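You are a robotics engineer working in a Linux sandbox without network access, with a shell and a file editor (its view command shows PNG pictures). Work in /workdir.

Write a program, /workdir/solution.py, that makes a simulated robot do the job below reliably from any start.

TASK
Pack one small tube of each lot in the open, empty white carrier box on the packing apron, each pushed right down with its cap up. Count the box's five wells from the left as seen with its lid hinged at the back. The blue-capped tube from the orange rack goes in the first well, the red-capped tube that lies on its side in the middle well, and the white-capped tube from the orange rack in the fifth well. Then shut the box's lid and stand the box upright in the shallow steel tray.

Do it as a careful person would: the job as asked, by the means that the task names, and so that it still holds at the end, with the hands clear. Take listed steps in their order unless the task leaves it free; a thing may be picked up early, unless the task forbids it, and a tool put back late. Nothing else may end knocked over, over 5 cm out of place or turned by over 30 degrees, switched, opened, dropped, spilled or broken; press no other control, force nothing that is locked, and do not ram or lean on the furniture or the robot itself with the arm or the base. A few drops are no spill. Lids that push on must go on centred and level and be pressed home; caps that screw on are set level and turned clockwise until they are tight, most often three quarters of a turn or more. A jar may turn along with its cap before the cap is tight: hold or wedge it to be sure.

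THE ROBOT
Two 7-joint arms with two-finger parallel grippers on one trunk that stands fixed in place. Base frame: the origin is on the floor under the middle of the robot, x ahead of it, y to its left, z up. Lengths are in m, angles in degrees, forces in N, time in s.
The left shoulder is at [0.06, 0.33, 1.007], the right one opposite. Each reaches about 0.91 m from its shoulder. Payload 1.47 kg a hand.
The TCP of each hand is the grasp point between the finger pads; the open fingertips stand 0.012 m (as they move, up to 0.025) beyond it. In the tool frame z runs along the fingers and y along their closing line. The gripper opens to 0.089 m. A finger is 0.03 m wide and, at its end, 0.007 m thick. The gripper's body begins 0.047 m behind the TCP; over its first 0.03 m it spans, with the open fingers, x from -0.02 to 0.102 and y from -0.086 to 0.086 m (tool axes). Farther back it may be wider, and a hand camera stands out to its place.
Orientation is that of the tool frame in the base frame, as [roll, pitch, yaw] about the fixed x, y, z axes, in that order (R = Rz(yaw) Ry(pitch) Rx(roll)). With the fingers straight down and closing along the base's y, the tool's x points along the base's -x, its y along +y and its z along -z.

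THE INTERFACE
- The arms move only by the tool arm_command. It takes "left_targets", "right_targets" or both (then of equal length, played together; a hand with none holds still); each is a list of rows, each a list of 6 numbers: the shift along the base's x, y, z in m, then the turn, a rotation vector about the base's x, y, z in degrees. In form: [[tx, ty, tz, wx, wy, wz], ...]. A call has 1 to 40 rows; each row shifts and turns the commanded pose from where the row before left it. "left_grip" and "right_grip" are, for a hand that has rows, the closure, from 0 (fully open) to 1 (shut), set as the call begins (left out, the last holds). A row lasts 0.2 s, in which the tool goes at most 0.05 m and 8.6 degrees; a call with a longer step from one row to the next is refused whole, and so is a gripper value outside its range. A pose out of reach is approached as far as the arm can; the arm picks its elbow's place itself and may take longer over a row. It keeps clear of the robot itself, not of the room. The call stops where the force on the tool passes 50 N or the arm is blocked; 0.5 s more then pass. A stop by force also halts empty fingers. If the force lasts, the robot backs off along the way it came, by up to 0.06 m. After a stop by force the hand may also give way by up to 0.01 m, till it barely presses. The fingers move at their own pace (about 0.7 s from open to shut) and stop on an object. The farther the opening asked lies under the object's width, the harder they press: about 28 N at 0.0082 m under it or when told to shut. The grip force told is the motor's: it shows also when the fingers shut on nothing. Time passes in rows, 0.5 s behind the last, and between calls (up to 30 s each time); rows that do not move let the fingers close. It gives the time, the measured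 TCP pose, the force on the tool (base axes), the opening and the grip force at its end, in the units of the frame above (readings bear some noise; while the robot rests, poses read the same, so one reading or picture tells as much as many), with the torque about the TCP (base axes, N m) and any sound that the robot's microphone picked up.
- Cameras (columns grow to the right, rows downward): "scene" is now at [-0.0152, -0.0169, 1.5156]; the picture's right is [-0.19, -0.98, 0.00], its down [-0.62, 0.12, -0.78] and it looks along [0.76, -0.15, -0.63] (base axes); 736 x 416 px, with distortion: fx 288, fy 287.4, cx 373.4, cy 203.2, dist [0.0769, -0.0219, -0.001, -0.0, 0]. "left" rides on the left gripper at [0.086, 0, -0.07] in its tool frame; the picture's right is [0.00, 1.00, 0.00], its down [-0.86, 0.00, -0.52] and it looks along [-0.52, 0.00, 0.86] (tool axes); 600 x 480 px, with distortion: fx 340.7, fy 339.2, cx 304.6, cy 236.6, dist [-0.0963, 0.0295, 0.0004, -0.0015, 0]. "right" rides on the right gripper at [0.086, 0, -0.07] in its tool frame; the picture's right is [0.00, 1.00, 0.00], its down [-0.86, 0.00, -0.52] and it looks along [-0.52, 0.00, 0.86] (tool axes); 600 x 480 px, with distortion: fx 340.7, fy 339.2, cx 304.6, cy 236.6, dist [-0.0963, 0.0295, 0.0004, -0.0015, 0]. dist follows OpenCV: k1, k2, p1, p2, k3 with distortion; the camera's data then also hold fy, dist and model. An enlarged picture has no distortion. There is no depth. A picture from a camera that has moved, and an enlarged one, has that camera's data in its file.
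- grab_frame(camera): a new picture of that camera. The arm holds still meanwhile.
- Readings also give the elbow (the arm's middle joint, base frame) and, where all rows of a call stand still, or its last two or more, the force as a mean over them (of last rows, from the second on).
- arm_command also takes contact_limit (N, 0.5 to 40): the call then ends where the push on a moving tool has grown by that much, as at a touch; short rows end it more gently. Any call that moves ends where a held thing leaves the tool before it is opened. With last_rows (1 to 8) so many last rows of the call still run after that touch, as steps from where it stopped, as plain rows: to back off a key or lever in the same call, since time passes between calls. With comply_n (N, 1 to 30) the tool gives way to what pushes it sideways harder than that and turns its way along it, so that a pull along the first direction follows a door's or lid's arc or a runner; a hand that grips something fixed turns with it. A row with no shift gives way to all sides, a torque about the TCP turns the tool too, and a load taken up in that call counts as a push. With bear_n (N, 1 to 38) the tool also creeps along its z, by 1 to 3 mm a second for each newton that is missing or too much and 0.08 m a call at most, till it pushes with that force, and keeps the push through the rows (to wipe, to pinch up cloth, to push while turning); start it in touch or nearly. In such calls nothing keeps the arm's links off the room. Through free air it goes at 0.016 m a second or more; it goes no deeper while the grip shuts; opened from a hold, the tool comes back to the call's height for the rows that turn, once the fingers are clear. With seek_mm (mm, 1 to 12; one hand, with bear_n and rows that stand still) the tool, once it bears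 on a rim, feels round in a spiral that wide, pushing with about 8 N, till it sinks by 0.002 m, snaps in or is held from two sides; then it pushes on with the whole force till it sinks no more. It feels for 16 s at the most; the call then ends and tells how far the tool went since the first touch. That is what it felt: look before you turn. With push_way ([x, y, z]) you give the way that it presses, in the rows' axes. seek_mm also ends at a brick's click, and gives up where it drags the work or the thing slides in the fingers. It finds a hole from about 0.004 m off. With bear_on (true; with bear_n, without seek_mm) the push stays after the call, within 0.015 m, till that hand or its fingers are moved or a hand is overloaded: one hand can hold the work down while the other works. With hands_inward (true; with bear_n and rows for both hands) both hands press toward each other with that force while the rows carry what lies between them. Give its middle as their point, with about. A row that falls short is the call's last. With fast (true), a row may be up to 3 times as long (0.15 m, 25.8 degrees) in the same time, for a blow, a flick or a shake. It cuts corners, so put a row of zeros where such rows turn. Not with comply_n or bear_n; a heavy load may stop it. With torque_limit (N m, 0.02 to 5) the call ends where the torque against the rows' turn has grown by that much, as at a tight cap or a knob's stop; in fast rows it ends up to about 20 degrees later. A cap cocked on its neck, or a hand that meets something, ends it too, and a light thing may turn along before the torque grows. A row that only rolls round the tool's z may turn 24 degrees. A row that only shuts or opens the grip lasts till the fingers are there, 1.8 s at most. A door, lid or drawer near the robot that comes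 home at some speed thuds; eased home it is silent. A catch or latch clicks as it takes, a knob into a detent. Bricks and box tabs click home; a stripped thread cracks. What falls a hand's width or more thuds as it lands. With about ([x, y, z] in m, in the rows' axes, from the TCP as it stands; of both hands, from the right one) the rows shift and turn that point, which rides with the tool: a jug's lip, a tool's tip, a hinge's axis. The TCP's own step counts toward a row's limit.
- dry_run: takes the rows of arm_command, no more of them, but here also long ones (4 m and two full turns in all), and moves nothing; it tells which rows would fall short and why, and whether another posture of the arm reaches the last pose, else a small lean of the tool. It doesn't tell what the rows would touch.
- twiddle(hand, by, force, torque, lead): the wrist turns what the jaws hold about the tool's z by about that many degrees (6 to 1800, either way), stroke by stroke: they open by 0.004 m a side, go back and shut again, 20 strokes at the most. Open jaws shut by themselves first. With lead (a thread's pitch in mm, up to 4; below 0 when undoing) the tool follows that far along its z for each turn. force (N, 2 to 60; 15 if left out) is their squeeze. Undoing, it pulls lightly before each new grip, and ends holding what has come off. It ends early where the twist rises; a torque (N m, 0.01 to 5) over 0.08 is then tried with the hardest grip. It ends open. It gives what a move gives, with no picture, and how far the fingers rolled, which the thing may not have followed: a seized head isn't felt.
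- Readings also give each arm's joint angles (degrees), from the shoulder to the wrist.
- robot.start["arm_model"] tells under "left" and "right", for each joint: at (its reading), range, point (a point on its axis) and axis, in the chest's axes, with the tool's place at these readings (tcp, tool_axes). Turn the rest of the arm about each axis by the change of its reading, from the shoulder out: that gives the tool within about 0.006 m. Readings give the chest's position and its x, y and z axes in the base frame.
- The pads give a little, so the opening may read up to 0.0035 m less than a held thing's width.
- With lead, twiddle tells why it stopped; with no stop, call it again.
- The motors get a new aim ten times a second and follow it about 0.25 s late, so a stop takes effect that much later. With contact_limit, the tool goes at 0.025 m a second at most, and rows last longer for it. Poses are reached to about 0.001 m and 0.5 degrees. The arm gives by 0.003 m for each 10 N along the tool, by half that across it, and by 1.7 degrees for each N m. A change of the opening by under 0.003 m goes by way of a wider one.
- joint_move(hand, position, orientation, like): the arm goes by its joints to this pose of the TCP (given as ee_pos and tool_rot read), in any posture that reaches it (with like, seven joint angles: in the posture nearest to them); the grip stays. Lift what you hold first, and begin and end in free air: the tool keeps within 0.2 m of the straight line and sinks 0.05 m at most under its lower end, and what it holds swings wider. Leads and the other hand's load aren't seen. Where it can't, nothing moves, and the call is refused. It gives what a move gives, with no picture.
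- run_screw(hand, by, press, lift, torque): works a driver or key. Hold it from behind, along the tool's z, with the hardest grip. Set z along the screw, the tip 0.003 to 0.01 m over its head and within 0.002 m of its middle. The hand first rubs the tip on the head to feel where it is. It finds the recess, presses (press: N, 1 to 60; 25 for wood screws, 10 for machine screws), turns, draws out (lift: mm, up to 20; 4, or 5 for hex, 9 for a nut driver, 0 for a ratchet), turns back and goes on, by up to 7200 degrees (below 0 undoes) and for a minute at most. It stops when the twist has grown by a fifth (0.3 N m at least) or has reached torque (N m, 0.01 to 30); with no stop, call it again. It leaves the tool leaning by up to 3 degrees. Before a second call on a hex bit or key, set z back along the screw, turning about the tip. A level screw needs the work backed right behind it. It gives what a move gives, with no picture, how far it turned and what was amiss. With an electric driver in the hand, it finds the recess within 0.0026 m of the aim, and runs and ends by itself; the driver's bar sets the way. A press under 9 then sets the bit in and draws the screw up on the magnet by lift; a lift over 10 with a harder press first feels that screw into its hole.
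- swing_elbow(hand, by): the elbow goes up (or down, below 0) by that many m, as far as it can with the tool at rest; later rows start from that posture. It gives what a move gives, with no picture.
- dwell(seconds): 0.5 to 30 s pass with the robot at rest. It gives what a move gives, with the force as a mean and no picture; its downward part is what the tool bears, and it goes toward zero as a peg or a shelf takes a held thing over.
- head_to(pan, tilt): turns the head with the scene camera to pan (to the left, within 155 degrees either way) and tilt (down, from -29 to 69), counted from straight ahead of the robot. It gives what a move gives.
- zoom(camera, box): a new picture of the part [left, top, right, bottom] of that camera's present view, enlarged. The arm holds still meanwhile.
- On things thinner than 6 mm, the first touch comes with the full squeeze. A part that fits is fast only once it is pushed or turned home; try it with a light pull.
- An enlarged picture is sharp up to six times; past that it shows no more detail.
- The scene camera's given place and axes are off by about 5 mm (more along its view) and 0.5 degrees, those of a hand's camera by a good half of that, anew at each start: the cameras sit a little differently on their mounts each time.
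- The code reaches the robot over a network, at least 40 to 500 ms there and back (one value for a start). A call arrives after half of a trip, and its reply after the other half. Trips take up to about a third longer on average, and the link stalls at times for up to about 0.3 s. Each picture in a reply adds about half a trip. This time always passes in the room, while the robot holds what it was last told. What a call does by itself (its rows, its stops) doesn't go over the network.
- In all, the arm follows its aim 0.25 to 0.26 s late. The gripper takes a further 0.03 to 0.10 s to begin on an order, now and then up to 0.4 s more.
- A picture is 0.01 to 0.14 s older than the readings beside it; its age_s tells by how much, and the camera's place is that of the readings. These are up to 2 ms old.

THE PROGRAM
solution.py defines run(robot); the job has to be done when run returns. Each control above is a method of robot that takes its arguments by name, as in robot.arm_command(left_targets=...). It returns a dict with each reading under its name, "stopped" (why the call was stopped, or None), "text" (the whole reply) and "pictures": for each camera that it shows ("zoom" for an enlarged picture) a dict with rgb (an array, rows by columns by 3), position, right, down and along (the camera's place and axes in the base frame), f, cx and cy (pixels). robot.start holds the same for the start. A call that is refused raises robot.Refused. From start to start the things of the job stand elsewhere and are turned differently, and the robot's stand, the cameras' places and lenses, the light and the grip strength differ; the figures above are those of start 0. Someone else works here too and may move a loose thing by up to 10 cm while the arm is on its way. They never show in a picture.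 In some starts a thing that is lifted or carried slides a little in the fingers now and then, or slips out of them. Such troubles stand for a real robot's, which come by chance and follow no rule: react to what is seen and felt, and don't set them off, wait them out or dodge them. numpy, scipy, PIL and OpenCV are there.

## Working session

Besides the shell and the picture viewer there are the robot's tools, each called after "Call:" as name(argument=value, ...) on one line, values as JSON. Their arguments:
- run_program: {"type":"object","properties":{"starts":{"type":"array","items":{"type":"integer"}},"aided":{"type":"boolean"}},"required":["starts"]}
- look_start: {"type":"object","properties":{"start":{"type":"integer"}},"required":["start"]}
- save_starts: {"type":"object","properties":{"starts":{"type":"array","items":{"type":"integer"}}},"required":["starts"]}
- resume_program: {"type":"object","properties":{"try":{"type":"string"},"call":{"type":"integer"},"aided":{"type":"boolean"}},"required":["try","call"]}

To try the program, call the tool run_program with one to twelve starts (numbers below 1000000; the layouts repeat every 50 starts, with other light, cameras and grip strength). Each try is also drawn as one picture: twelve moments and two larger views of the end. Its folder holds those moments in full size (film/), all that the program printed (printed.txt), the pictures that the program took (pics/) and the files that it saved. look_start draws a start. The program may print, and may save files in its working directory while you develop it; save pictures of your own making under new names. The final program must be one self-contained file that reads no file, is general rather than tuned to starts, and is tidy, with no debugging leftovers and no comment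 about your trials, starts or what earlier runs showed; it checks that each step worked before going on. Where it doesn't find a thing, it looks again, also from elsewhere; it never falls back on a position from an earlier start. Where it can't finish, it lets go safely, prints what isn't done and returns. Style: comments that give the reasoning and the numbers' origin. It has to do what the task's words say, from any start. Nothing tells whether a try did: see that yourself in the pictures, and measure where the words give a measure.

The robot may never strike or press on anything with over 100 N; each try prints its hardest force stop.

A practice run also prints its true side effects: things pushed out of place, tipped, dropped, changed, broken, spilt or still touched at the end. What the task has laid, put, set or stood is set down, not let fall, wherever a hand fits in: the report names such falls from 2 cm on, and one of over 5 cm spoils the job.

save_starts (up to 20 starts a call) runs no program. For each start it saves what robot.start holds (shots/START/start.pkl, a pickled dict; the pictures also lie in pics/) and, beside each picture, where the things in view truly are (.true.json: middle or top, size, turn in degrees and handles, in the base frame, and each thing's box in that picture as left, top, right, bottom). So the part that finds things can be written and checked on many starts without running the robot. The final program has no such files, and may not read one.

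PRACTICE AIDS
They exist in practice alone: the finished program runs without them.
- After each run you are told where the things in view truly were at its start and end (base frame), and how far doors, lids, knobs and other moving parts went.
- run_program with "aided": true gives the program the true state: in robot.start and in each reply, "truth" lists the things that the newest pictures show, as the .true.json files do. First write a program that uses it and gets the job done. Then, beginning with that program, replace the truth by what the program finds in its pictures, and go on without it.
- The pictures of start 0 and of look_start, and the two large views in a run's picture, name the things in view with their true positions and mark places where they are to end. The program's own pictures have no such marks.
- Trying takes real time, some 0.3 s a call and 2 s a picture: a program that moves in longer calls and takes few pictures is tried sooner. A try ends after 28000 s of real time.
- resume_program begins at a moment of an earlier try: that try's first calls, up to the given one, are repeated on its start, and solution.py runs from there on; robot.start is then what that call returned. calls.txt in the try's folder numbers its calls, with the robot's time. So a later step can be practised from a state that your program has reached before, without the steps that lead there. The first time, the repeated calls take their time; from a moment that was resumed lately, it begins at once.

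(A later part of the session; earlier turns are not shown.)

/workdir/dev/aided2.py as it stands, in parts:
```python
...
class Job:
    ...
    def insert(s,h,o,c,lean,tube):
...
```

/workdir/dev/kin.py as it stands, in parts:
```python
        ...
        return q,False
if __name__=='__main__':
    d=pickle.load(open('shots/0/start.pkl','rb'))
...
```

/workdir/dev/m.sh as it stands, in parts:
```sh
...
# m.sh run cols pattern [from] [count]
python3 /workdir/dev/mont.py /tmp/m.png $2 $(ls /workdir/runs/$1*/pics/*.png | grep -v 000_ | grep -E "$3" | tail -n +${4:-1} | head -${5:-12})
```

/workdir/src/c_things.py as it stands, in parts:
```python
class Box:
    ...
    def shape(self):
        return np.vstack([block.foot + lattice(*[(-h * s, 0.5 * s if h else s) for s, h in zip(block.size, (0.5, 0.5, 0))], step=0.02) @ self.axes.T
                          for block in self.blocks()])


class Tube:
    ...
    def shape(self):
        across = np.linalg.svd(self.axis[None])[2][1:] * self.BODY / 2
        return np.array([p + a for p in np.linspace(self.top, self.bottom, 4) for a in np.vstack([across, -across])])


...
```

Call:
run_program(starts=[0,5,12,16], aided=true)

```text
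start 0: the program ran to its end; ended at 334 s after 230 calls; force stops 0; side effects: none; picture: runs/012_start0/film.png
truly, at the start (base frame, m): small tube middle [0.807, -0.136, 0.846], turned -90.0 degrees; first well of the carrier box in dial pocket 4 top [0.713, 0.134, 0.822], turned 84.0 degrees; racked small tube middle [0.807, -0.058, 0.846], turned -90.0 degrees; last well of the carrier box in dial pocket 4 top [0.719, 0.194, 0.822], turned 84.0 degrees; red-capped old-lot tube middle [0.703, 0.053, 0.826], turned 0.0 degrees; middle well of the carrier box in dial pocket 4 top [0.716, 0.164, 0.822], turned 84.0 degrees; box lid middle [0.699, 0.166, 0.883], turned to 120.0 degrees (shut 0.0, open 115.0); carrier box middle [0.716, 0.164, 0.845], turned 84.0 degrees; steel tray middle [0.719, -0.347, 0.828], turned -158.0 degrees
truly, at the end (base frame, m): small tube middle [0.747, -0.335, 0.849], turned -173.0 degrees; first well of the carrier box in dial pocket 4 top [0.747, -0.336, 0.826], turned -158.0 degrees; racked small tube middle [0.692, -0.357, 0.849], turned -174.0 degrees; last well of the carrier box in dial pocket 4 top [0.692, -0.358, 0.826], turned -158.0 degrees; red-capped old-lot tube middle [0.719, -0.347, 0.849], turned -80.0 degrees; middle well of the carrier box in dial pocket 4 top [0.72, -0.347, 0.826], turned -158.0 degrees; box lid middle [0.719, -0.345, 0.875], turned to 0.0 degrees (shut 0.0, open 115.0); carrier box middle [0.72, -0.347, 0.849], turned -158.0 degrees; steel tray middle [0.719, -0.347, 0.828], turned -158.0 degrees; print button middle [0.813, -0.515, 0.9], slid to -0.0 (shut 0.0, open 0.004); check button middle [0.846, 0.448, 0.895], slid to -0.0 (shut 0.0, open 0.004); index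 button middle [0.846, 0.513, 0.895], slid to -0.0 (shut 0.0, open 0.004); label printer middle [0.851, -0.485, 0.857], turned -90.0 degrees; reset button middle [0.846, 0.577, 0.895], slid to -0.0 (shut 0.0, open 0.004); printer lid middle [0.891, -0.485, 0.902], turned to -0.0 degrees (shut 0.0, open 105.0)
truly, parts that move: box lid turns from 0 (shut) to 115 (open) degrees: 120 at the start, -0 to 120.9 on the way, 0 at the end; print button slides from 0 (shut) to 4 (open) mm: -0 at the start, -0 to -0 on the way, -0 at the end; check scale tare button slides from 0 (shut) to 2 (open) mm: -0 at the start, -0 to -0 on the way, -0 at the end; printer lid turns from 0 (shut) to 105 (open) degrees: -0 at the start, -0 to -0 on the way, -0 at the end; top drawer slides from 0 (shut) to 340 (open) mm: 0 at the start, 0 to 0 on the way, 0 at the end; box lid turns from 0 (shut) to 115 (open) degrees: 120 at the start, 120 to 120 on the way, 120 at the end; check button slides from 0 (shut) to 4 (open) mm: -0 at the start, -0 to -0 on the way, -0 at the end; box lid turns from 0 (shut) to 115 (open) degrees: -0 at the start, -0 to -0 on the way, -0 at the end
80.1 r lid 0.01 0.059 False [-3.1  1.1 -0.7] q [  36   26  -14  104   65   53 -110] ez 1.2493 open 0.0501 
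 281.8 r lid -0.003 0.058 False [ 0.6  0.7 -0.3] q [  36   24  -14  106   66   52 -110] ez 1.2534 open 0.0501 
 283.3 r lid -0.008 0.054 False [ 0.6 -0.9  0.5] q [  38   24  -16  107   67   52 -112] ez 1.2536 open 0.0501 
 284.9 r lid -0.008 0.048 True [ 1.1 -0.2  4.9] q [  38   24  -16  107   67   52 -112] ez 1.2528 open 0.0501 stopped in row 4 (right hand): the force on the tool changed
lid -0.0
 313.1 r gripped [-1.2  2.   1.5] q [-13  54  63  86 -39  59 -38] ez 1.1599 open 0.0213 
   way [(593, 41, 34, 91), (593, -31, 34, 91), (611, -103, 34, 68), (665, -175, 34, 34), (665, -247, 34, 34), (701, -301, 52, 22)]
   MOVED small tube [0.592, 0.072, 0.845] -104.0 -> [0.668, -0.133, 0.852] -150.0 1 L [0.5002 0.3802 1.0502] R [ 0.6434 -0.1577  0.8804]
   MOVED racked small tube [0.592, 0.013, 0.845] -104.0 -> [0.626, -0.174, 0.852] -150.0 1 L [0.5002 0.3802 1.0502] R [ 0.6434 -0.1577  0.8804]
   MOVED red-capped old-lot tube [0.593, 0.041, 0.845] -16.0 -> [0.647, -0.155, 0.852] -57.0 1 L [0.5002 0.3802 1.0502] R [ 0.6434 -0.1577  0.8804]
   in hand [-2.5 -0.2 28.8] 1 -135.0 0.0213
   MOVED small tube [0.668, -0.133, 0.852] -150.0 -> [0.745, -0.338, 0.87] -173.0 1 L [0.5003 0.38   1.0502] R [ 0.7122 -0.3512  0.8994]
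   MOVED racked small tube [0.626, -0.174, 0.852] -150.0 -> [0.689, -0.359, 0.871] -174.0 1 L [0.5003 0.38   1.0502] R [ 0.7122 -0.3512  0.8994]
   MOVED red-capped old-lot tube [0.647, -0.155, 0.852] -57.0 -> [0.716, -0.35, 0.87] -80.0 1 L [0.5003 0.38   1.0502] R [ 0.7122 -0.3512  0.8994]
   in hand [-2.4 -0.1 29.8] 1 -158.0 0.0213
 323.1 r over tray [-0.8 -1.8  1.3] q [-43  41  52  91 -33  50  -6] ez 1.2048 open 0.0213 
carrier box: [0.717, -0.349, 0.87] yaw -158.0 tilt 1 steel tray: [0.719, -0.347, 0.828] yaw -158.0 tilt 0
 326.7 r set True [1.7 0.6 6.5] q [-42  43  50  92 -34  48  -5] ez 1.2004 open 0.0213 stopped in row 13 (right hand): the force on the tool change
   MOVED small tube [0.745, -0.338, 0.87] -173.0 -> [0.747, -0.335, 0.849] -173.0 0 L [0.5003 0.3798 1.0503] R [ 0.6867 -0.3601  0.9859]
   MOVED racked small tube [0.689, -0.359, 0.871] -174.0 -> [0.692, -0.357, 0.849] -174.0 0 L [0.5003 0.3798 1.0503] R [ 0.6867 -0.3601  0.9859]
   MOVED red-capped old-lot tube [0.716, -0.35, 0.87] -80.0 -> [0.719, -0.347, 0.849] -80.0 0 L [0.5003 0.3798 1.0503] R [ 0.6867 -0.3601  0.9859]
carrier box: [0.72, -0.347, 0.849] yaw -158.0 tilt 0

start 5: the program ran to its end; ended at 337 s after 237 calls; force stops 0; side effects: none; picture: runs/012_start5/film.png
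truly, at the start (base frame, m): small tube middle [0.757, -0.236, 0.846], turned -90.0 degrees; first well of the carrier box in dial pocket 4 top [0.662, 0.06, 0.822], turned 42.0 degrees; racked small tube middle [0.757, -0.158, 0.846], turned -90.0 degrees; last well of the carrier box in dial pocket 4 top [0.706, 0.1, 0.822], turned 42.0 degrees; red-capped old-lot tube middle [0.653, -0.047, 0.826], turned 0.0 degrees; middle well of the carrier box in dial pocket 4 top [0.684, 0.08, 0.822], turned 42.0 degrees; box lid middle [0.673, 0.093, 0.883], turned to 120.0 degrees (shut 0.0, open 115.0); carrier box middle [0.684, 0.08, 0.845], turned 42.0 degrees; steel tray middle [0.559, -0.09, 0.828], turned 98.0 degrees; tube rack middle [0.77, -0.21, 0.831], turned -90.0 degrees
truly, at the end (base frame, m): first well of the carrier box in dial pocket 4 top [0.55, 0.071, 0.822], turned -90.0 degrees; last well of the carrier box in dial pocket 4 top [0.551, 0.011, 0.822], turned -90.0 degrees; middle well of the carrier box in dial pocket 4 top [0.55, 0.041, 0.822], turned -90.0 degrees; box lid middle [0.548, 0.041, 0.871], turned to -0.0 degrees (shut 0.0, open 115.0); carrier box middle [0.55, 0.041, 0.845], turned -90.0 degrees; steel tray middle [0.559, -0.09, 0.828], turned 98.0 degrees; tube rack middle [0.77, -0.211, 0.831], turned -90.0 degrees; check button middle [0.796, 0.348, 0.895], slid to -0.0 (shut 0.0, open 0.004); check scale tare button middle [0.859, -0.42, 0.839], slid to -0.0 (shut 0.0, open 0.002); index button middle [0.796, 0.413, 0.895], slid to -0.0 (shut 0.0, open 0.004); top drawer middle [0.592, 0.09, 0.655], slid to 0.0 (shut 0.0, open 0.34); gauge needle middle [0.889, 0.347, 0.895], turned to 162.0 degrees (shut 0.0, open 270.0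); check scale middle [0.917, -0.375, 0.829], turned -90.0 degrees
truly, parts that move: box lid turns from 0 (shut) to 115 (open) degrees: 120 at the start, -0 to 121.2 on the way, -0 at the end; check scale tare button slides from 0 (shut) to 2 (open) mm: -0 at the start, -0 to -0 on the way, -0 at the end; print button slides from 0 (shut) to 4 (open) mm: -0 at the start, -0 to -0 on the way, -0 at the end; check button slides from 0 (shut) to 4 (open) mm: -0 at the start, -0 to -0 on the way, -0 at the end; top drawer slides from 0 (shut) to 340 (open) mm: 0 at the start, 0 to 0 on the way, 0 at the end; index button slides from 0 (shut) to 4 (open) mm: -0 at the start, -0 to -0 on the way, -0 at the end; gauge needle turns from 0 (shut) to 270 (open) degrees: 162 at the start, 162 to 162 on the way, 162 at the end; printer lid turns from 0 (shut) to 105 (open) degrees: -0 at the start, -0 to -0 on the way, -0 at the end
(757, -159, 55, 6), (703, -123, 55, 6), (631, -51, 55, 0), (559, -33, 55, 0)]
   in hand [-4.6 -1.1 36.7] 2 -90.0 0.013
   in hand [-4.1  0.2 37.1] 2 -96.0 0.013
 226.5 r gate [-1.2  0.3 -0. ] q [ 22   9  20 119 -41  35  71] ez 1.2867 open 0.013 
 230.9 l observer [-0.6 -0.4 -1. ] q [ 111  -55 -101  122   32   46 -113] ez 1.1673 open 0.0889 
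white: [0.55, 0.011, 0.9] yaw -96.0 tilt 1
   e [[0.0, 0.0], [-0.1, -0.4], [-0.3, -0.3], [0.0, 1.1], [-0.4, -0.3]] [ 0.3 -0.2]
 240.2 r in 0.0146 True  q [ 22  14  18 118 -45  33  74] ez 1.2816 open 0.013 stopped in row 4 (right hand): the force on the tool changed
white: [0.551, 0.012, 0.877] yaw -96.0 tilt 1 carrier box: [0.55, 0.041, 0.845] yaw -90.0 tilt 0
   e [[1.0, 0.0], [0.3, -0.3], [0.2, -0.8], [0.4, 0.7], [0.0, 0.4]] [-0.2  0.1]
 248.8 r in 0.0147 False  q [ 23  15  17 118 -47  32  76] ez 1.2786 open 0.013 
white: [0.551, 0.011, 0.865] yaw -96.0 tilt 1 carrier box: [0.551, 0.041, 0.845] yaw -90.0 tilt 0
white: [0.551, 0.011, 0.845] yaw -103.0 tilt 0 121.1
 266.6 l pressed True [0.5 0.2 0.6] q [ 151  -32 -120  115    9   33  -74] ez 1.2446 open 0.0 stopped in row 9 (left hand): the force on the tool changed 
   F [-0.8, 0.8, 1.1]
white: [0.551, 0.011, 0.845] yaw -103.0 tilt 0 121.1 carrier box: [0.551, 0.041, 0.845] yaw -90.0 tilt 0
 284.9 l hold [-0.7 -0.5  0.3] q [  52   34  -50  117   88   78 -136] ez 1.233 open 0.0217 
 291.3 r behind  q [  40   23  -19  108   68   52 -111] ez 1.2547 open 0.0501 
 294.6 r lid 0.01 0.059 False [ 0.5 -1.3 -0.1] q [  42   19  -18  113   69   50 -112] ez 1.2693 open 0.0501 
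 296.7 r lid -0.003 0.058 False [0.8 0.7 1.7] q [  42   17  -18  115   68   48 -112] ez 1.2744 open 0.0501 
 298.4 r lid -0.008 0.054 False [-0.4  0.1 -1. ] q [  43   17  -17  117   70   48 -113] ez 1.2723 open 0.0507 
 299.9 r lid -0.008 0.048 True [-0.1 -0.   4.7] q [  45   18  -20  117   70   48 -114] ez 1.2699 open 0.0506 stopped in row 3 (right hand): the force on the tool changed
lid -0.0
TROUBLE the right hand did not get where it was sent
 323.1 l x  q [ -7 -30   0 146   9  30 -14] ez 1.286 open 0.0448 
 323.1 r x  q [-143  -68  123   28 -108  -90  106] ez 1.0928 open 0.0448 
 336.2 l survey  q [ 15 -10  12 123 -30  32  48] ez 1.3047 open 0.0448 
 336.2 r survey  q [  4 -20   3 135 -10  23  16] ez 1.3026 open 0.0448 
blue: [0.55, 0.072, 0.845] yaw -88.0 tilt 0
red: [0.55, 0.041, 0.845] yaw -14.0 tilt 0
white: [0.551, 0.011, 0.845] yaw -103.0 tilt 0
carrier box: [0.55, 0.041, 0.845] yaw -90.0 tilt 0

start 12: the program ran to its end; ended at 46 s after 34 calls; force stops 0; side effects: none; picture: runs/012_start12/film.png
truly, at the start (base frame, m): small tube middle [0.757, -0.186, 0.846], turned -90.0 degrees; first well of the carrier box in dial pocket 4 top [0.689, 0.098, 0.822], turned 123.0 degrees; racked small tube middle [0.757, -0.108, 0.846], turned -90.0 degrees; last well of the carrier box in dial pocket 4 top [0.657, 0.148, 0.822], turned 123.0 degrees; red-capped old-lot tube middle [0.653, 0.003, 0.826], turned 0.0 degrees; middle well of the carrier box in dial pocket 4 top [0.673, 0.123, 0.822], turned 123.0 degrees; box lid middle [0.659, 0.114, 0.883], turned to 120.0 degrees (shut 0.0, open 115.0); carrier box middle [0.673, 0.123, 0.845], turned 123.0 degrees; steel tray middle [0.528, 0.027, 0.828], turned 162.0 degrees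; print button middle [0.763, -0.565, 0.9], slid to -0.0 (shut 0.0, open 0.004); reject bin middle [0.715, -0.86, 0.855], turned -94.0 degrees
truly, at the end (base frame, m): small tube middle [0.757, -0.186, 0.846], turned -90.0 degrees; first well of the carrier box in dial pocket 4 top [0.689, 0.098, 0.822], turned 123.0 degrees; racked small tube middle [0.757, -0.108, 0.846], turned -90.0 degrees; last well of the carrier box in dial pocket 4 top [0.657, 0.148, 0.822], turned 123.0 degrees; red-capped old-lot tube middle [0.653, 0.003, 0.826], turned 0.0 degrees; middle well of the carrier box in dial pocket 4 top [0.673, 0.123, 0.822], turned 123.0 degrees; box lid middle [0.659, 0.114, 0.883], turned to 120.0 degrees (shut 0.0, open 115.0); carrier box middle [0.673, 0.123, 0.845], turned 123.0 degrees; steel tray middle [0.528, 0.027, 0.828], turned 162.0 degrees; tube rack middle [0.77, -0.16, 0.831], turned -90.0 degrees; marker pen middle [0.965, -0.165, 0.829], turned -84.0 degrees; box lid middle [0.963, 0.0, 0.871], turned to -0.0 degrees (shut 0.0, open 115.0); carrier box middle [0.965, 0.0, 0.845], turned -95.0 degrees; check scale middle [0.917, -0.325, 0.829], turned -90.0 degrees; check button middle [0.796, 0.398, 0.895], slid to -0.0 (shut 0.0, open 0.004); index button middle [0.796, 0.463, 0.895], slid to -0.0 (shut 0.0, open 0.004)
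truly, parts that move: box lid turns from 0 (shut) to 115 (open) degrees: 120 at the start, 120 to 120 on the way, 120 at the end; print button slides from 0 (shut) to 4 (open) mm: -0 at the start, -0 to -0 on the way, -0 at the end; check scale tare button slides from 0 (shut) to 2 (open) mm: -0 at the start, -0 to -0 on the way, -0 at the end; printer lid turns from 0 (shut) to 105 (open) degrees: -0 at the start, -0 to -0 on the way, -0 at the end; top drawer slides from 0 (shut) to 340 (open) mm: 0 at the start, 0 to 0 on the way, 0 at the end; check button slides from 0 (shut) to 4 (open) mm: -0 at the start, -0 to -0 on the way, -0 at the end; box lid turns from 0 (shut) to 115 (open) degrees: 120 at the start, 120 to 120 on the way, 120 at the end; gauge needle turns from 0 (shut) to 270 (open) degrees: 162 at the start, 162 to 162 on the way, 162 at the end
   7.8 l survey  q [ 16 -10  11 123 -31  32  49] ez 1.3024 open 0.0885 
   7.8 r survey  q [  4 -20   4 135 -10  23  16] ez 1.3007 open 0.0887 
goal [0.5496     0.13636364 0.82      ]
grasp 213.0 0.0 to 0.0 -128.61778492798965 21.739984171476237
TROUBLE the left hand did not get where it was sent
  23.8 l x  q [  19   11   -1  118 -175    4  176] ez 1.2872 open 0.0885 
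  23.8 r x  q [ -7 -30  -1 146   8  30 -13] ez 1.2849 open 0.0887 
  34.5 l survey  q [ 16 -10  11 123 -31  33  49] ez 1.3033 open 0.0885 
  34.5 r survey  q [  4 -20   3 135 -10  23  15] ez 1.2994 open 0.0887 
blue: [0.757, -0.186, 0.846] yaw -90.0 tilt 0
red: [0.653, 0.003, 0.826] yaw 0.0 tilt 88
white: [0.757, -0.108, 0.846] yaw -90.0 tilt 0
carrier box: [0.673, 0.123, 0.845] yaw 123.0 tilt 0

start 16: the program ran to its end; ended at 320 s after 225 calls; force stops 0; side effects: none; picture: runs/012_start16/film.png
truly, at the start (base frame, m): small tube middle [0.707, -0.186, 0.846], turned -90.0 degrees; first well of the carrier box in dial pocket 4 top [0.611, 0.166, 0.822], turned -99.0 degrees; racked small tube middle [0.707, -0.108, 0.846], turned -90.0 degrees; last well of the carrier box in dial pocket 4 top [0.601, 0.106, 0.822], turned -99.0 degrees; red-capped old-lot tube middle [0.603, 0.003, 0.826], turned 0.0 degrees; middle well of the carrier box in dial pocket 4 top [0.606, 0.136, 0.822], turned -99.0 degrees; box lid middle [0.623, 0.133, 0.883], turned to 120.0 degrees (shut 0.0, open 115.0); carrier box middle [0.606, 0.136, 0.845], turned -99.0 degrees; steel tray middle [0.545, -0.398, 0.828], turned 125.0 degrees; print button middle [0.713, -0.565, 0.9], slid to -0.0 (shut 0.0, open 0.004); top drawer middle [0.542, 0.14, 0.655], slid to 0.0 (shut 0.0, open 0.34)
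truly, at the end (base frame, m): small tube middle [0.564, -0.425, 0.849], turned 114.0 degrees; first well of the carrier box in dial pocket 4 top [0.564, -0.425, 0.826], turned 125.0 degrees; racked small tube middle [0.53, -0.374, 0.849], turned 108.0 degrees; last well of the carrier box in dial pocket 4 top [0.53, -0.376, 0.826], turned 125.0 degrees; red-capped old-lot tube middle [0.546, -0.4, 0.849], turned -161.0 degrees; middle well of the carrier box in dial pocket 4 top [0.547, -0.4, 0.826], turned 125.0 degrees; box lid middle [0.549, -0.399, 0.875], turned to 0.2 degrees (shut 0.0, open 115.0); carrier box middle [0.547, -0.4, 0.849], turned 125.0 degrees; steel tray middle [0.545, -0.398, 0.828], turned 125.0 degrees; check button middle [0.746, 0.398, 0.895], slid to -0.0 (shut 0.0, open 0.004); index button middle [0.746, 0.463, 0.895], slid to -0.0 (shut 0.0, open 0.004); print button middle [0.713, -0.565, 0.9], slid to -0.0 (shut 0.0, open 0.004); label printer middle [0.751, -0.535, 0.857], turned -90.0 degrees; printer lid middle [0.791, -0.535, 0.902], turned to -0.0 degrees (shut 0.0, open 105.0); check scale tare button middle [0.809, -0.37, 0.839], slid to -0.0 (shut 0.0, open 0.002); feeder switch middle [0.836, 0.463, 0.901], turned to 0.0 degrees (shut 0.0, open 90.0)
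truly, parts that move: box lid turns from 0 (shut) to 115 (open) degrees: 120 at the start, -0 to 120.3 on the way, 0.2 at the end; print button slides from 0 (shut) to 4 (open) mm: -0 at the start, -0 to -0 on the way, -0 at the end; top drawer slides from 0 (shut) to 340 (open) mm: 0 at the start, 0 to 0 on the way, 0 at the end; check scale tare button slides from 0 (shut) to 2 (open) mm: -0 at the start, -0 to -0 on the way, -0 at the end; printer lid turns from 0 (shut) to 105 (open) degrees: -0 at the start, -0 to -0 on the way, -0 at the end; check button slides from 0 (shut) to 4 (open) mm: -0 at the start, -0 to -0 on the way, -0 at the end; index button slides from 0 (shut) to 4 (open) mm: -0 at the start, -0 to -0 on the way, -0 at the end; gauge needle turns from 0 (shut) to 270 (open) degrees: 162 at the start, 162 to 162 on the way, 162 at the end
0.0505 
 265.9 r lid 0.01 0.059 False [ 0.1 -0.2  0.3] q [  44   14  -26  120   68   54 -117] ez 1.2826 open 0.0505 
 268.1 r lid -0.003 0.058 False [-0.4  0.7 -0. ] q [  45   12  -26  123   68   52 -117] ez 1.2825 open 0.0505 
 269.6 r lid -0.008 0.054 False [-0.7 -1.3  0.1] q [  45   11  -25  125   68   51 -118] ez 1.286 open 0.0505 
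 271.2 r lid -0.008 0.048 True [ 0.4 -0.2  4.9] q [  45   12  -25  124   68   51 -118] ez 1.2845 open 0.0505 stopped in row 4 (right hand): the force on the tool changed
lid -0.0
 299.9 r gripped [ 1.5 -0.8  0.3] q [-35  57  80 107 -53  59 -28] ez 1.1617 open 0.0217 
   way [(535, -16, 34, 90), (535, -88, 34, 78), (535, -160, 34, 54), (589, -232, 34, 5), (589, -304, 34, -43), (571, -358, 52, -55)]
   MOVED small tube [0.537, 0.014, 0.845] -102.0 -> [0.58, -0.182, 0.851] -162.0 3 L [0.5002 0.3801 1.05  ] R [ 0.5474 -0.1999  0.8799]
   MOVED racked small tube [0.535, -0.047, 0.845] -108.0 -> [0.527, -0.211, 0.848] -167.0 3 L [0.5002 0.3801 1.05  ] R [ 0.5474 -0.1999  0.8799]
   MOVED red-capped old-lot tube [0.537, -0.017, 0.845] -16.0 -> [0.553, -0.198, 0.85] -76.0 3 L [0.5002 0.3801 1.05  ] R [ 0.5474 -0.1999  0.8799]
   in hand [-0.8  0.8 30.7] 3 -150.0 0.0217
   MOVED small tube [0.58, -0.182, 0.851] -162.0 -> [0.563, -0.424, 0.866] 113.0 6 L [0.5002 0.38   1.05  ] R [ 0.5402 -0.3935  0.8986]
   MOVED racked small tube [0.527, -0.211, 0.848] -167.0 -> [0.528, -0.374, 0.86] 108.0 6 L [0.5002 0.38   1.05  ] R [ 0.5402 -0.3935  0.8986]
   MOVED red-capped old-lot tube [0.553, -0.198, 0.85] -76.0 -> [0.544, -0.4, 0.863] -161.0 6 L [0.5002 0.38   1.05  ] R [ 0.5402 -0.3935  0.8986]
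   in hand [-1.5 -0.3 36.5] 6 125.0 0.0217
 310.7 r over tray [-1.1 -0.8  0.5] q [-74   6  72 129 -27  43  71] ez 1.2947 open 0.0217 
carrier box: [0.545, -0.4, 0.863] yaw 125.0 tilt 6 steel tray: [0.545, -0.398, 0.828] yaw 125.0 tilt 0
 313.3 r set True [ 0.4  0.2 17.3] q [-71   9  69 129 -31  42  74] ez 1.2939 open 0.0222 stopped in row 7 (right hand): the force on the tool changed
   MOVED small tube [0.563, -0.424, 0.866] 113.0 -> [0.564, -0.425, 0.849] 114.0 0 L [0.5    0.3803 1.05  ] R [ 0.5245 -0.3699  0.9862]
   MOVED racked small tube [0.528, -0.374, 0.86] 108.0 -> [0.53, -0.374, 0.849] 108.0 0 L [0.5    0.3803 1.05  ] R [ 0.5245 -0.3699  0.9862]
   MOVED red-capped old-lot tube [0.544, -0.4, 0.863] -161.0 -> [0.546, -0.4, 0.849] -161.0 0 L [0.5    0.3803 1.05  ] R [ 0.5245 -0.3699  0.9862]
carrier box: [0.547, -0.4, 0.849] yaw 125.0 tilt 0
```

```bash
cd /workdir; for s in 0 5 16; do echo == $s; grep -E "in hand|gripped|MOVED.*(tray|rack |box)| in 0|pressed|touch|set |goal|grasp|  F |^(blue|red|white)" runs/012_start$s/printed.txt | sed -E 's/ q \[.*ez [0-9.]+//; s/stopped in.*//; s/carrier box.*//' | cut -c1-110; done
```

```text
== 0
goal [0.5875     0.04181818 0.82      ]
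grasp -6.0 0.0 to -180.0 8.152503046080454 -151.16763060127198
  34.5 l gripped [ 1.5  0.2 -0.1] open 0.0783 
   in hand [-5.  -0.1 21.5] 0 10.0 0.0783
   in hand [-5.7  0.3 21.7] 0 -90.0 0.0783
  47.1 l set True [ 1.2 -0.   0.2] open 0.0783 
  78.0 r gripped [-0.6  0.7  0.4] open 0.0131 
   in hand [-3.6  0.8 37.5] [-3.5  0.1 36.4] 1
   in hand [-3.7 -0.4 36.9] 1 -90.0 0.0131
   in hand [-3.7  0.2 37.1] 1 -96.0 0.0131
blue: [0.591, 0.07, 0.9] yaw -97.0 tilt 1
 105.0 r in 0.0160 False  open 0.0131 
blue: [0.589, 0.07, 0.865] yaw -97.0 tilt 1 
blue: [0.589, 0.071, 0.845] yaw -103.0 tilt 0 120.1
 125.0 l pressed True [ 0.6 -0.2  0.4] open 0.0001 
   F [-0.9, -0.1, -0.3]
blue: [0.589, 0.071, 0.845] yaw -103.0 tilt 0 120.1 
 142.8 l touch True [0.1 0.1 0.3] open 0.0294 
   F [-0.7, 0.3, 0.6]
 145.4 l gripped [-0.1 -0.1  1.3] open 0.0125 
   F [0.4, -0.5, 0.5]
   in hand [-3.  -0.1 36. ] [-2.1 -0.1 35.5] 89
   in hand [-2.6  0.2 36.2] 34 18.0 0.0125
   in hand [-3.   1.2 35.9] 3 -15.0 0.0125
red: [0.59, 0.041, 0.899] yaw -15.0 tilt 3
 170.8 l in 0.0144 False  open 0.0125 
red: [0.591, 0.041, 0.867] yaw -15.0 tilt 2 
red: [0.592, 0.041, 0.845] yaw -15.0 tilt 0 120.2
 192.1 r pressed True [1.4 0.1 0.4] open 0.0 
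   F [0.4, -0.5, 0.5]
red: [0.593, 0.041, 0.845] yaw -15.0 tilt 0 120.9 
 211.3 r gripped [0.2 0.4 0.3] open 0.0125 
   in hand [-4.1  0.2 37. ] [-3.9  0.4 36.5] 1
   in hand [-3.8 -0.5 36.3] 1 -90.0 0.0125
   in hand [-5.8  0.  38. ] 0 -104.0 0.0125
white: [0.593, 0.012, 0.9] yaw -104.0 tilt 0
 235.9 r in 0.0154 False  open 0.0125 
white: [0.591, 0.012, 0.864] yaw -104.0 tilt 0 
white: [0.592, 0.012, 0.845] yaw -104.0 tilt 0 120.9
 252.8 l pressed True [-0.5  0.   0.5] open 0.0 
   F [-0.2, -0.2, 0.8]
white: [0.592, 0.012, 0.845] yaw -104.0 tilt 0 120.9 
 313.1 r gripped [-1.2  2.   1.5] open 0.0213 
   in hand [-2.5 -0.2 28.8] 1 -135.0 0.0213
   in hand [-2.4 -0.1 29.8] 1 -158.0 0.0213
 326.7 r set True [1.7 0.6 6.5] open 0.0213 
== 5
goal [0.5496     0.04181818 0.82      ]
grasp -48.0 0.0 to -180.0 -26.017385696244986 -149.3127696288494
  37.4 l gripped [0.4 0.1 1.2] open 0.0788 
   in hand [-4.6  0.3 23.4] 0 -18.0 0.0784
   in hand [-4.5 -0.2 22.8] 0 -90.0 0.0784
  47.9 l set True [ 0.  -0.4  1.4] open 0.0784 
  85.6 r gripped [ 0.5  0.6 -0.4] open 0.0126 
   in hand [-4.   0.5 36.3] [-3.7  0.8 35.3] 1
   in hand [-3.6 -0.3 35.5] 1 -90.0 0.0126
   in hand [-4.1 -0.3 35.8] 1 -89.0 0.0126
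blue: [0.55, 0.071, 0.9] yaw -89.0 tilt 1
 110.4 r in 0.0133 False  open 0.0126 
blue: [0.55, 0.072, 0.867] yaw -89.0 tilt 1 
blue: [0.55, 0.072, 0.845] yaw -89.0 tilt 0 121.0
 128.1 l pressed True [-0.8 -0.5  0.6] open 0.0 
   F [0.0, -0.6, 0.6]
blue: [0.551, 0.072, 0.845] yaw -89.0 tilt 0 121.1 
 148.1 l touch True [ 0.2 -0.1  0.4] open 0.0306 
   F [-0.1, 0.3, 1.0]
 150.4 l gripped [ 0.3 -0.2  1.3] open 0.0124 
   F [-0.4, 0.8, -0.6]
   in hand [-3.  -0.  35.9] [-3.5 -0.2 35.7] 88
   in hand [-2.9  0.2 36.1] 43 25.0 0.0124
   in hand [-3.1  0.6 36.3] 2 -14.0 0.0124
red: [0.55, 0.042, 0.9] yaw -14.0 tilt 2
 173.3 l in 0.0144 True  open 0.0124 
red: [0.551, 0.04, 0.877] yaw -14.0 tilt 2 
 181.8 l in 0.0147 False  open 0.0124 
red: [0.549, 0.041, 0.865] yaw -14.0 tilt 2 
red: [0.55, 0.041, 0.845] yaw -14.0 tilt 0 121.1
 202.1 r pressed True [ 0.3 -0.7  0.5] open 0.0001 
   F [-0.7, -0.4, 0.5]
red: [0.55, 0.041, 0.845] yaw -14.0 tilt 0 121.1 
 218.1 r gripped [ 0.2 -0.1  0.8] open 0.013 
   in hand [-4.4 -0.2 37.4] [-3.7 -0.3 36.2] 1
   in hand [-4.6 -1.1 36.7] 2 -90.0 0.013
   in hand [-4.1  0.2 37.1] 2 -96.0 0.013
white: [0.55, 0.011, 0.9] yaw -96.0 tilt 1
 240.2 r in 0.0146 True  open 0.013 
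white: [0.551, 0.012, 0.877] yaw -96.0 tilt 1 
 248.8 r in 0.0147 False  open 0.013 
white: [0.551, 0.011, 0.865] yaw -96.0 tilt 1 
white: [0.551, 0.011, 0.845] yaw -103.0 tilt 0 121.1
 266.6 l pressed True [0.5 0.2 0.6] open 0.0 
   F [-0.8, 0.8, 1.1]
white: [0.551, 0.011, 0.845] yaw -103.0 tilt 0 121.1 
blue: [0.55, 0.072, 0.845] yaw -88.0 tilt 0
red: [0.55, 0.041, 0.845] yaw -14.0 tilt 0
white: [0.551, 0.011, 0.845] yaw -103.0 tilt 0
== 16
goal [ 0.53521429 -0.01727273  0.82      ]
grasp -9.0 0.0 to 0.0 10.633689389899303 36.38925328053915
  33.4 l gripped [-0.2  0.7  1.3] open 0.0783 
   in hand [ 5.  -0.3 22.7] 0 -90.0 0.0783
   in hand [ 4.9 -0.4 22.9] 0 -90.0 0.0783
  41.0 l set True [-0.2  1.5  1.7] open 0.0783 
  71.2 r gripped [-0.5 -1.3  0.5] open 0.0128 
   in hand [-3.4 -1.2 37.6] [-3.  -0.9 37.5] 2
   in hand [-2.8 -1.  36.8] 1 -90.0 0.0128
   in hand [-3.6 -0.  37.1] 1 -95.0 0.0128
blue: [0.537, 0.015, 0.901] yaw -95.0 tilt 1
  96.4 r in 0.0158 False  open 0.0128 
blue: [0.536, 0.013, 0.864] yaw -95.0 tilt 1 
blue: [0.536, 0.014, 0.845] yaw -101.0 tilt 0 120.1
 114.8 l pressed True [ 0.1 -0.8  0.5] open 0.0 
   F [-0.3, 0.6, 0.7]
blue: [0.536, 0.014, 0.845] yaw -101.0 tilt 0 120.1 
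 134.2 l touch True [-0.3 -0.8  0.3] open 0.0296 
   F [0.1, -0.1, 1.5]
 137.4 l gripped [-0.4 -1.8  1.5] open 0.0122 
   F [0.2, 0.7, 0.2]
   in hand [-3.9 -0.7 34.6] [-3.7  0.1 35.8] 88
   in hand [-3.  -0.4 35.2] 43 28.0 0.0122
   in hand [-3.3  0.4 36.8] 3 -15.0 0.0122
red: [0.536, -0.016, 0.901] yaw -15.0 tilt 3
 159.7 l in 0.0131 False  open 0.0122 
red: [0.535, -0.018, 0.866] yaw -15.0 tilt 3 
red: [0.537, -0.017, 0.845] yaw -16.0 tilt 0 120.1
 179.9 r pressed True [ 0.  -0.2  0.6] open 0.0001 
   F [0.2, 0.5, 0.2]
red: [0.537, -0.017, 0.845] yaw -16.0 tilt 0 120.1 
 196.6 r gripped [-0.4 -0.6  0.2] open 0.0126 
   in hand [-3.4 -0.5 37.3] [-2.2 -0.8 36.7] 1
   in hand [-3.4 -0.9 37.2] 1 -90.0 0.0126
   in hand [-2.7  0.  37.9] 1 -103.0 0.0126
white: [0.537, -0.047, 0.9] yaw -103.0 tilt 1
 218.0 r in 0.0142 False  open 0.0126 
white: [0.535, -0.047, 0.864] yaw -103.0 tilt 1 
white: [0.535, -0.047, 0.845] yaw -108.0 tilt 0 120.1
 237.1 l pressed True [-0.3 -0.8  0.4] open 0.0 
   F [1.0, 0.4, 0.2]
white: [0.535, -0.047, 0.845] yaw -108.0 tilt 0 120.1 
 299.9 r gripped [ 1.5 -0.8  0.3] open 0.0217 
   in hand [-0.8  0.8 30.7] 3 -150.0 0.0217
   in hand [-1.5 -0.3 36.5] 6 125.0 0.0217
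 313.3 r set True [ 0.4  0.2 17.3] open 0.0222 
```

```bash
cd /workdir && cat > dev/data.py <<'EOF'
import pickle,glob,cv2,numpy as np,os,sys
sys.path.insert(0,'/workdir')
def load(run):
    d=glob.glob(f'/workdir/runs/{run}')[0]
    L=pickle.load(open(d+'/log.pkl','rb'))
    fs=[f for f in sorted(glob.glob(d+'/pics/*.png'),key=lambda f:int(os.path.basename(f).split('_')[0])) if not os.path.basename(f).startswith('000_')]
    assert len(fs)==len(L),(len(fs),len(L))
    for l,f in zip(L,fs): l['file']=f; l['run']=os.path.basename(d)
    return L
def data(l):
    return dict(l['cam'],rgb=cv2.imread(l['file'])[...,::-1])
def runs(pat): return sorted(os.path.basename(d) for d in glob.glob('/workdir/runs/'+pat) if os.path.exists(d+'/log.pkl'))
def sheet(ims,cols,out='/tmp/m.png',width=1800):
    H=max(i.shape[0] for i in ims); W=max(i.shape[1] for i in ims); rows=(len(ims)+cols-1)//cols
    M=np.zeros((rows*H,cols*W,3),np.uint8)
    for k,i in enumerate(ims):
        r,c=divmod(k,cols); M[r*H:r*H+i.shape[0],c*W:c*W+i.shape[1]]=i if i.ndim==3 else i[...,None]
    s=min(1,width/M.shape[1])
    if s<1: M=cv2.resize(M,None,fx=s,fy=s,interpolation=cv2.INTER_AREA)
    cv2.imwrite(out,M[...,::-1])
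def label(im,t):
    im=np.ascontiguousarray(im).copy(); cv2.putText(im,t,(4,20),0,0.65,(0,255,0),2); return im
if __name__=='__main__':
    import re
    ims=[label(data(l)['rgb'],l['run'][:3]+'/'+l['run'][9:]+' '+l['tag']+' '+os.path.basename(l['file'])[:3]) for r in runs(sys.argv[1]) for l in load(r) if re.fullmatch(sys.argv[2],l['tag'])]
    a=int(sys.argv[4]) if len(sys.argv)>4 else 0; n=int(sys.argv[5]) if len(sys.argv)>5 else 16
    print(len(ims)); sheet(ims[a:a+n],int(sys.argv[3]))
EOF
python3 dev/data.py '012_start5' 'held.*|inserted|seated' 4 0 16
```

```text
28
```

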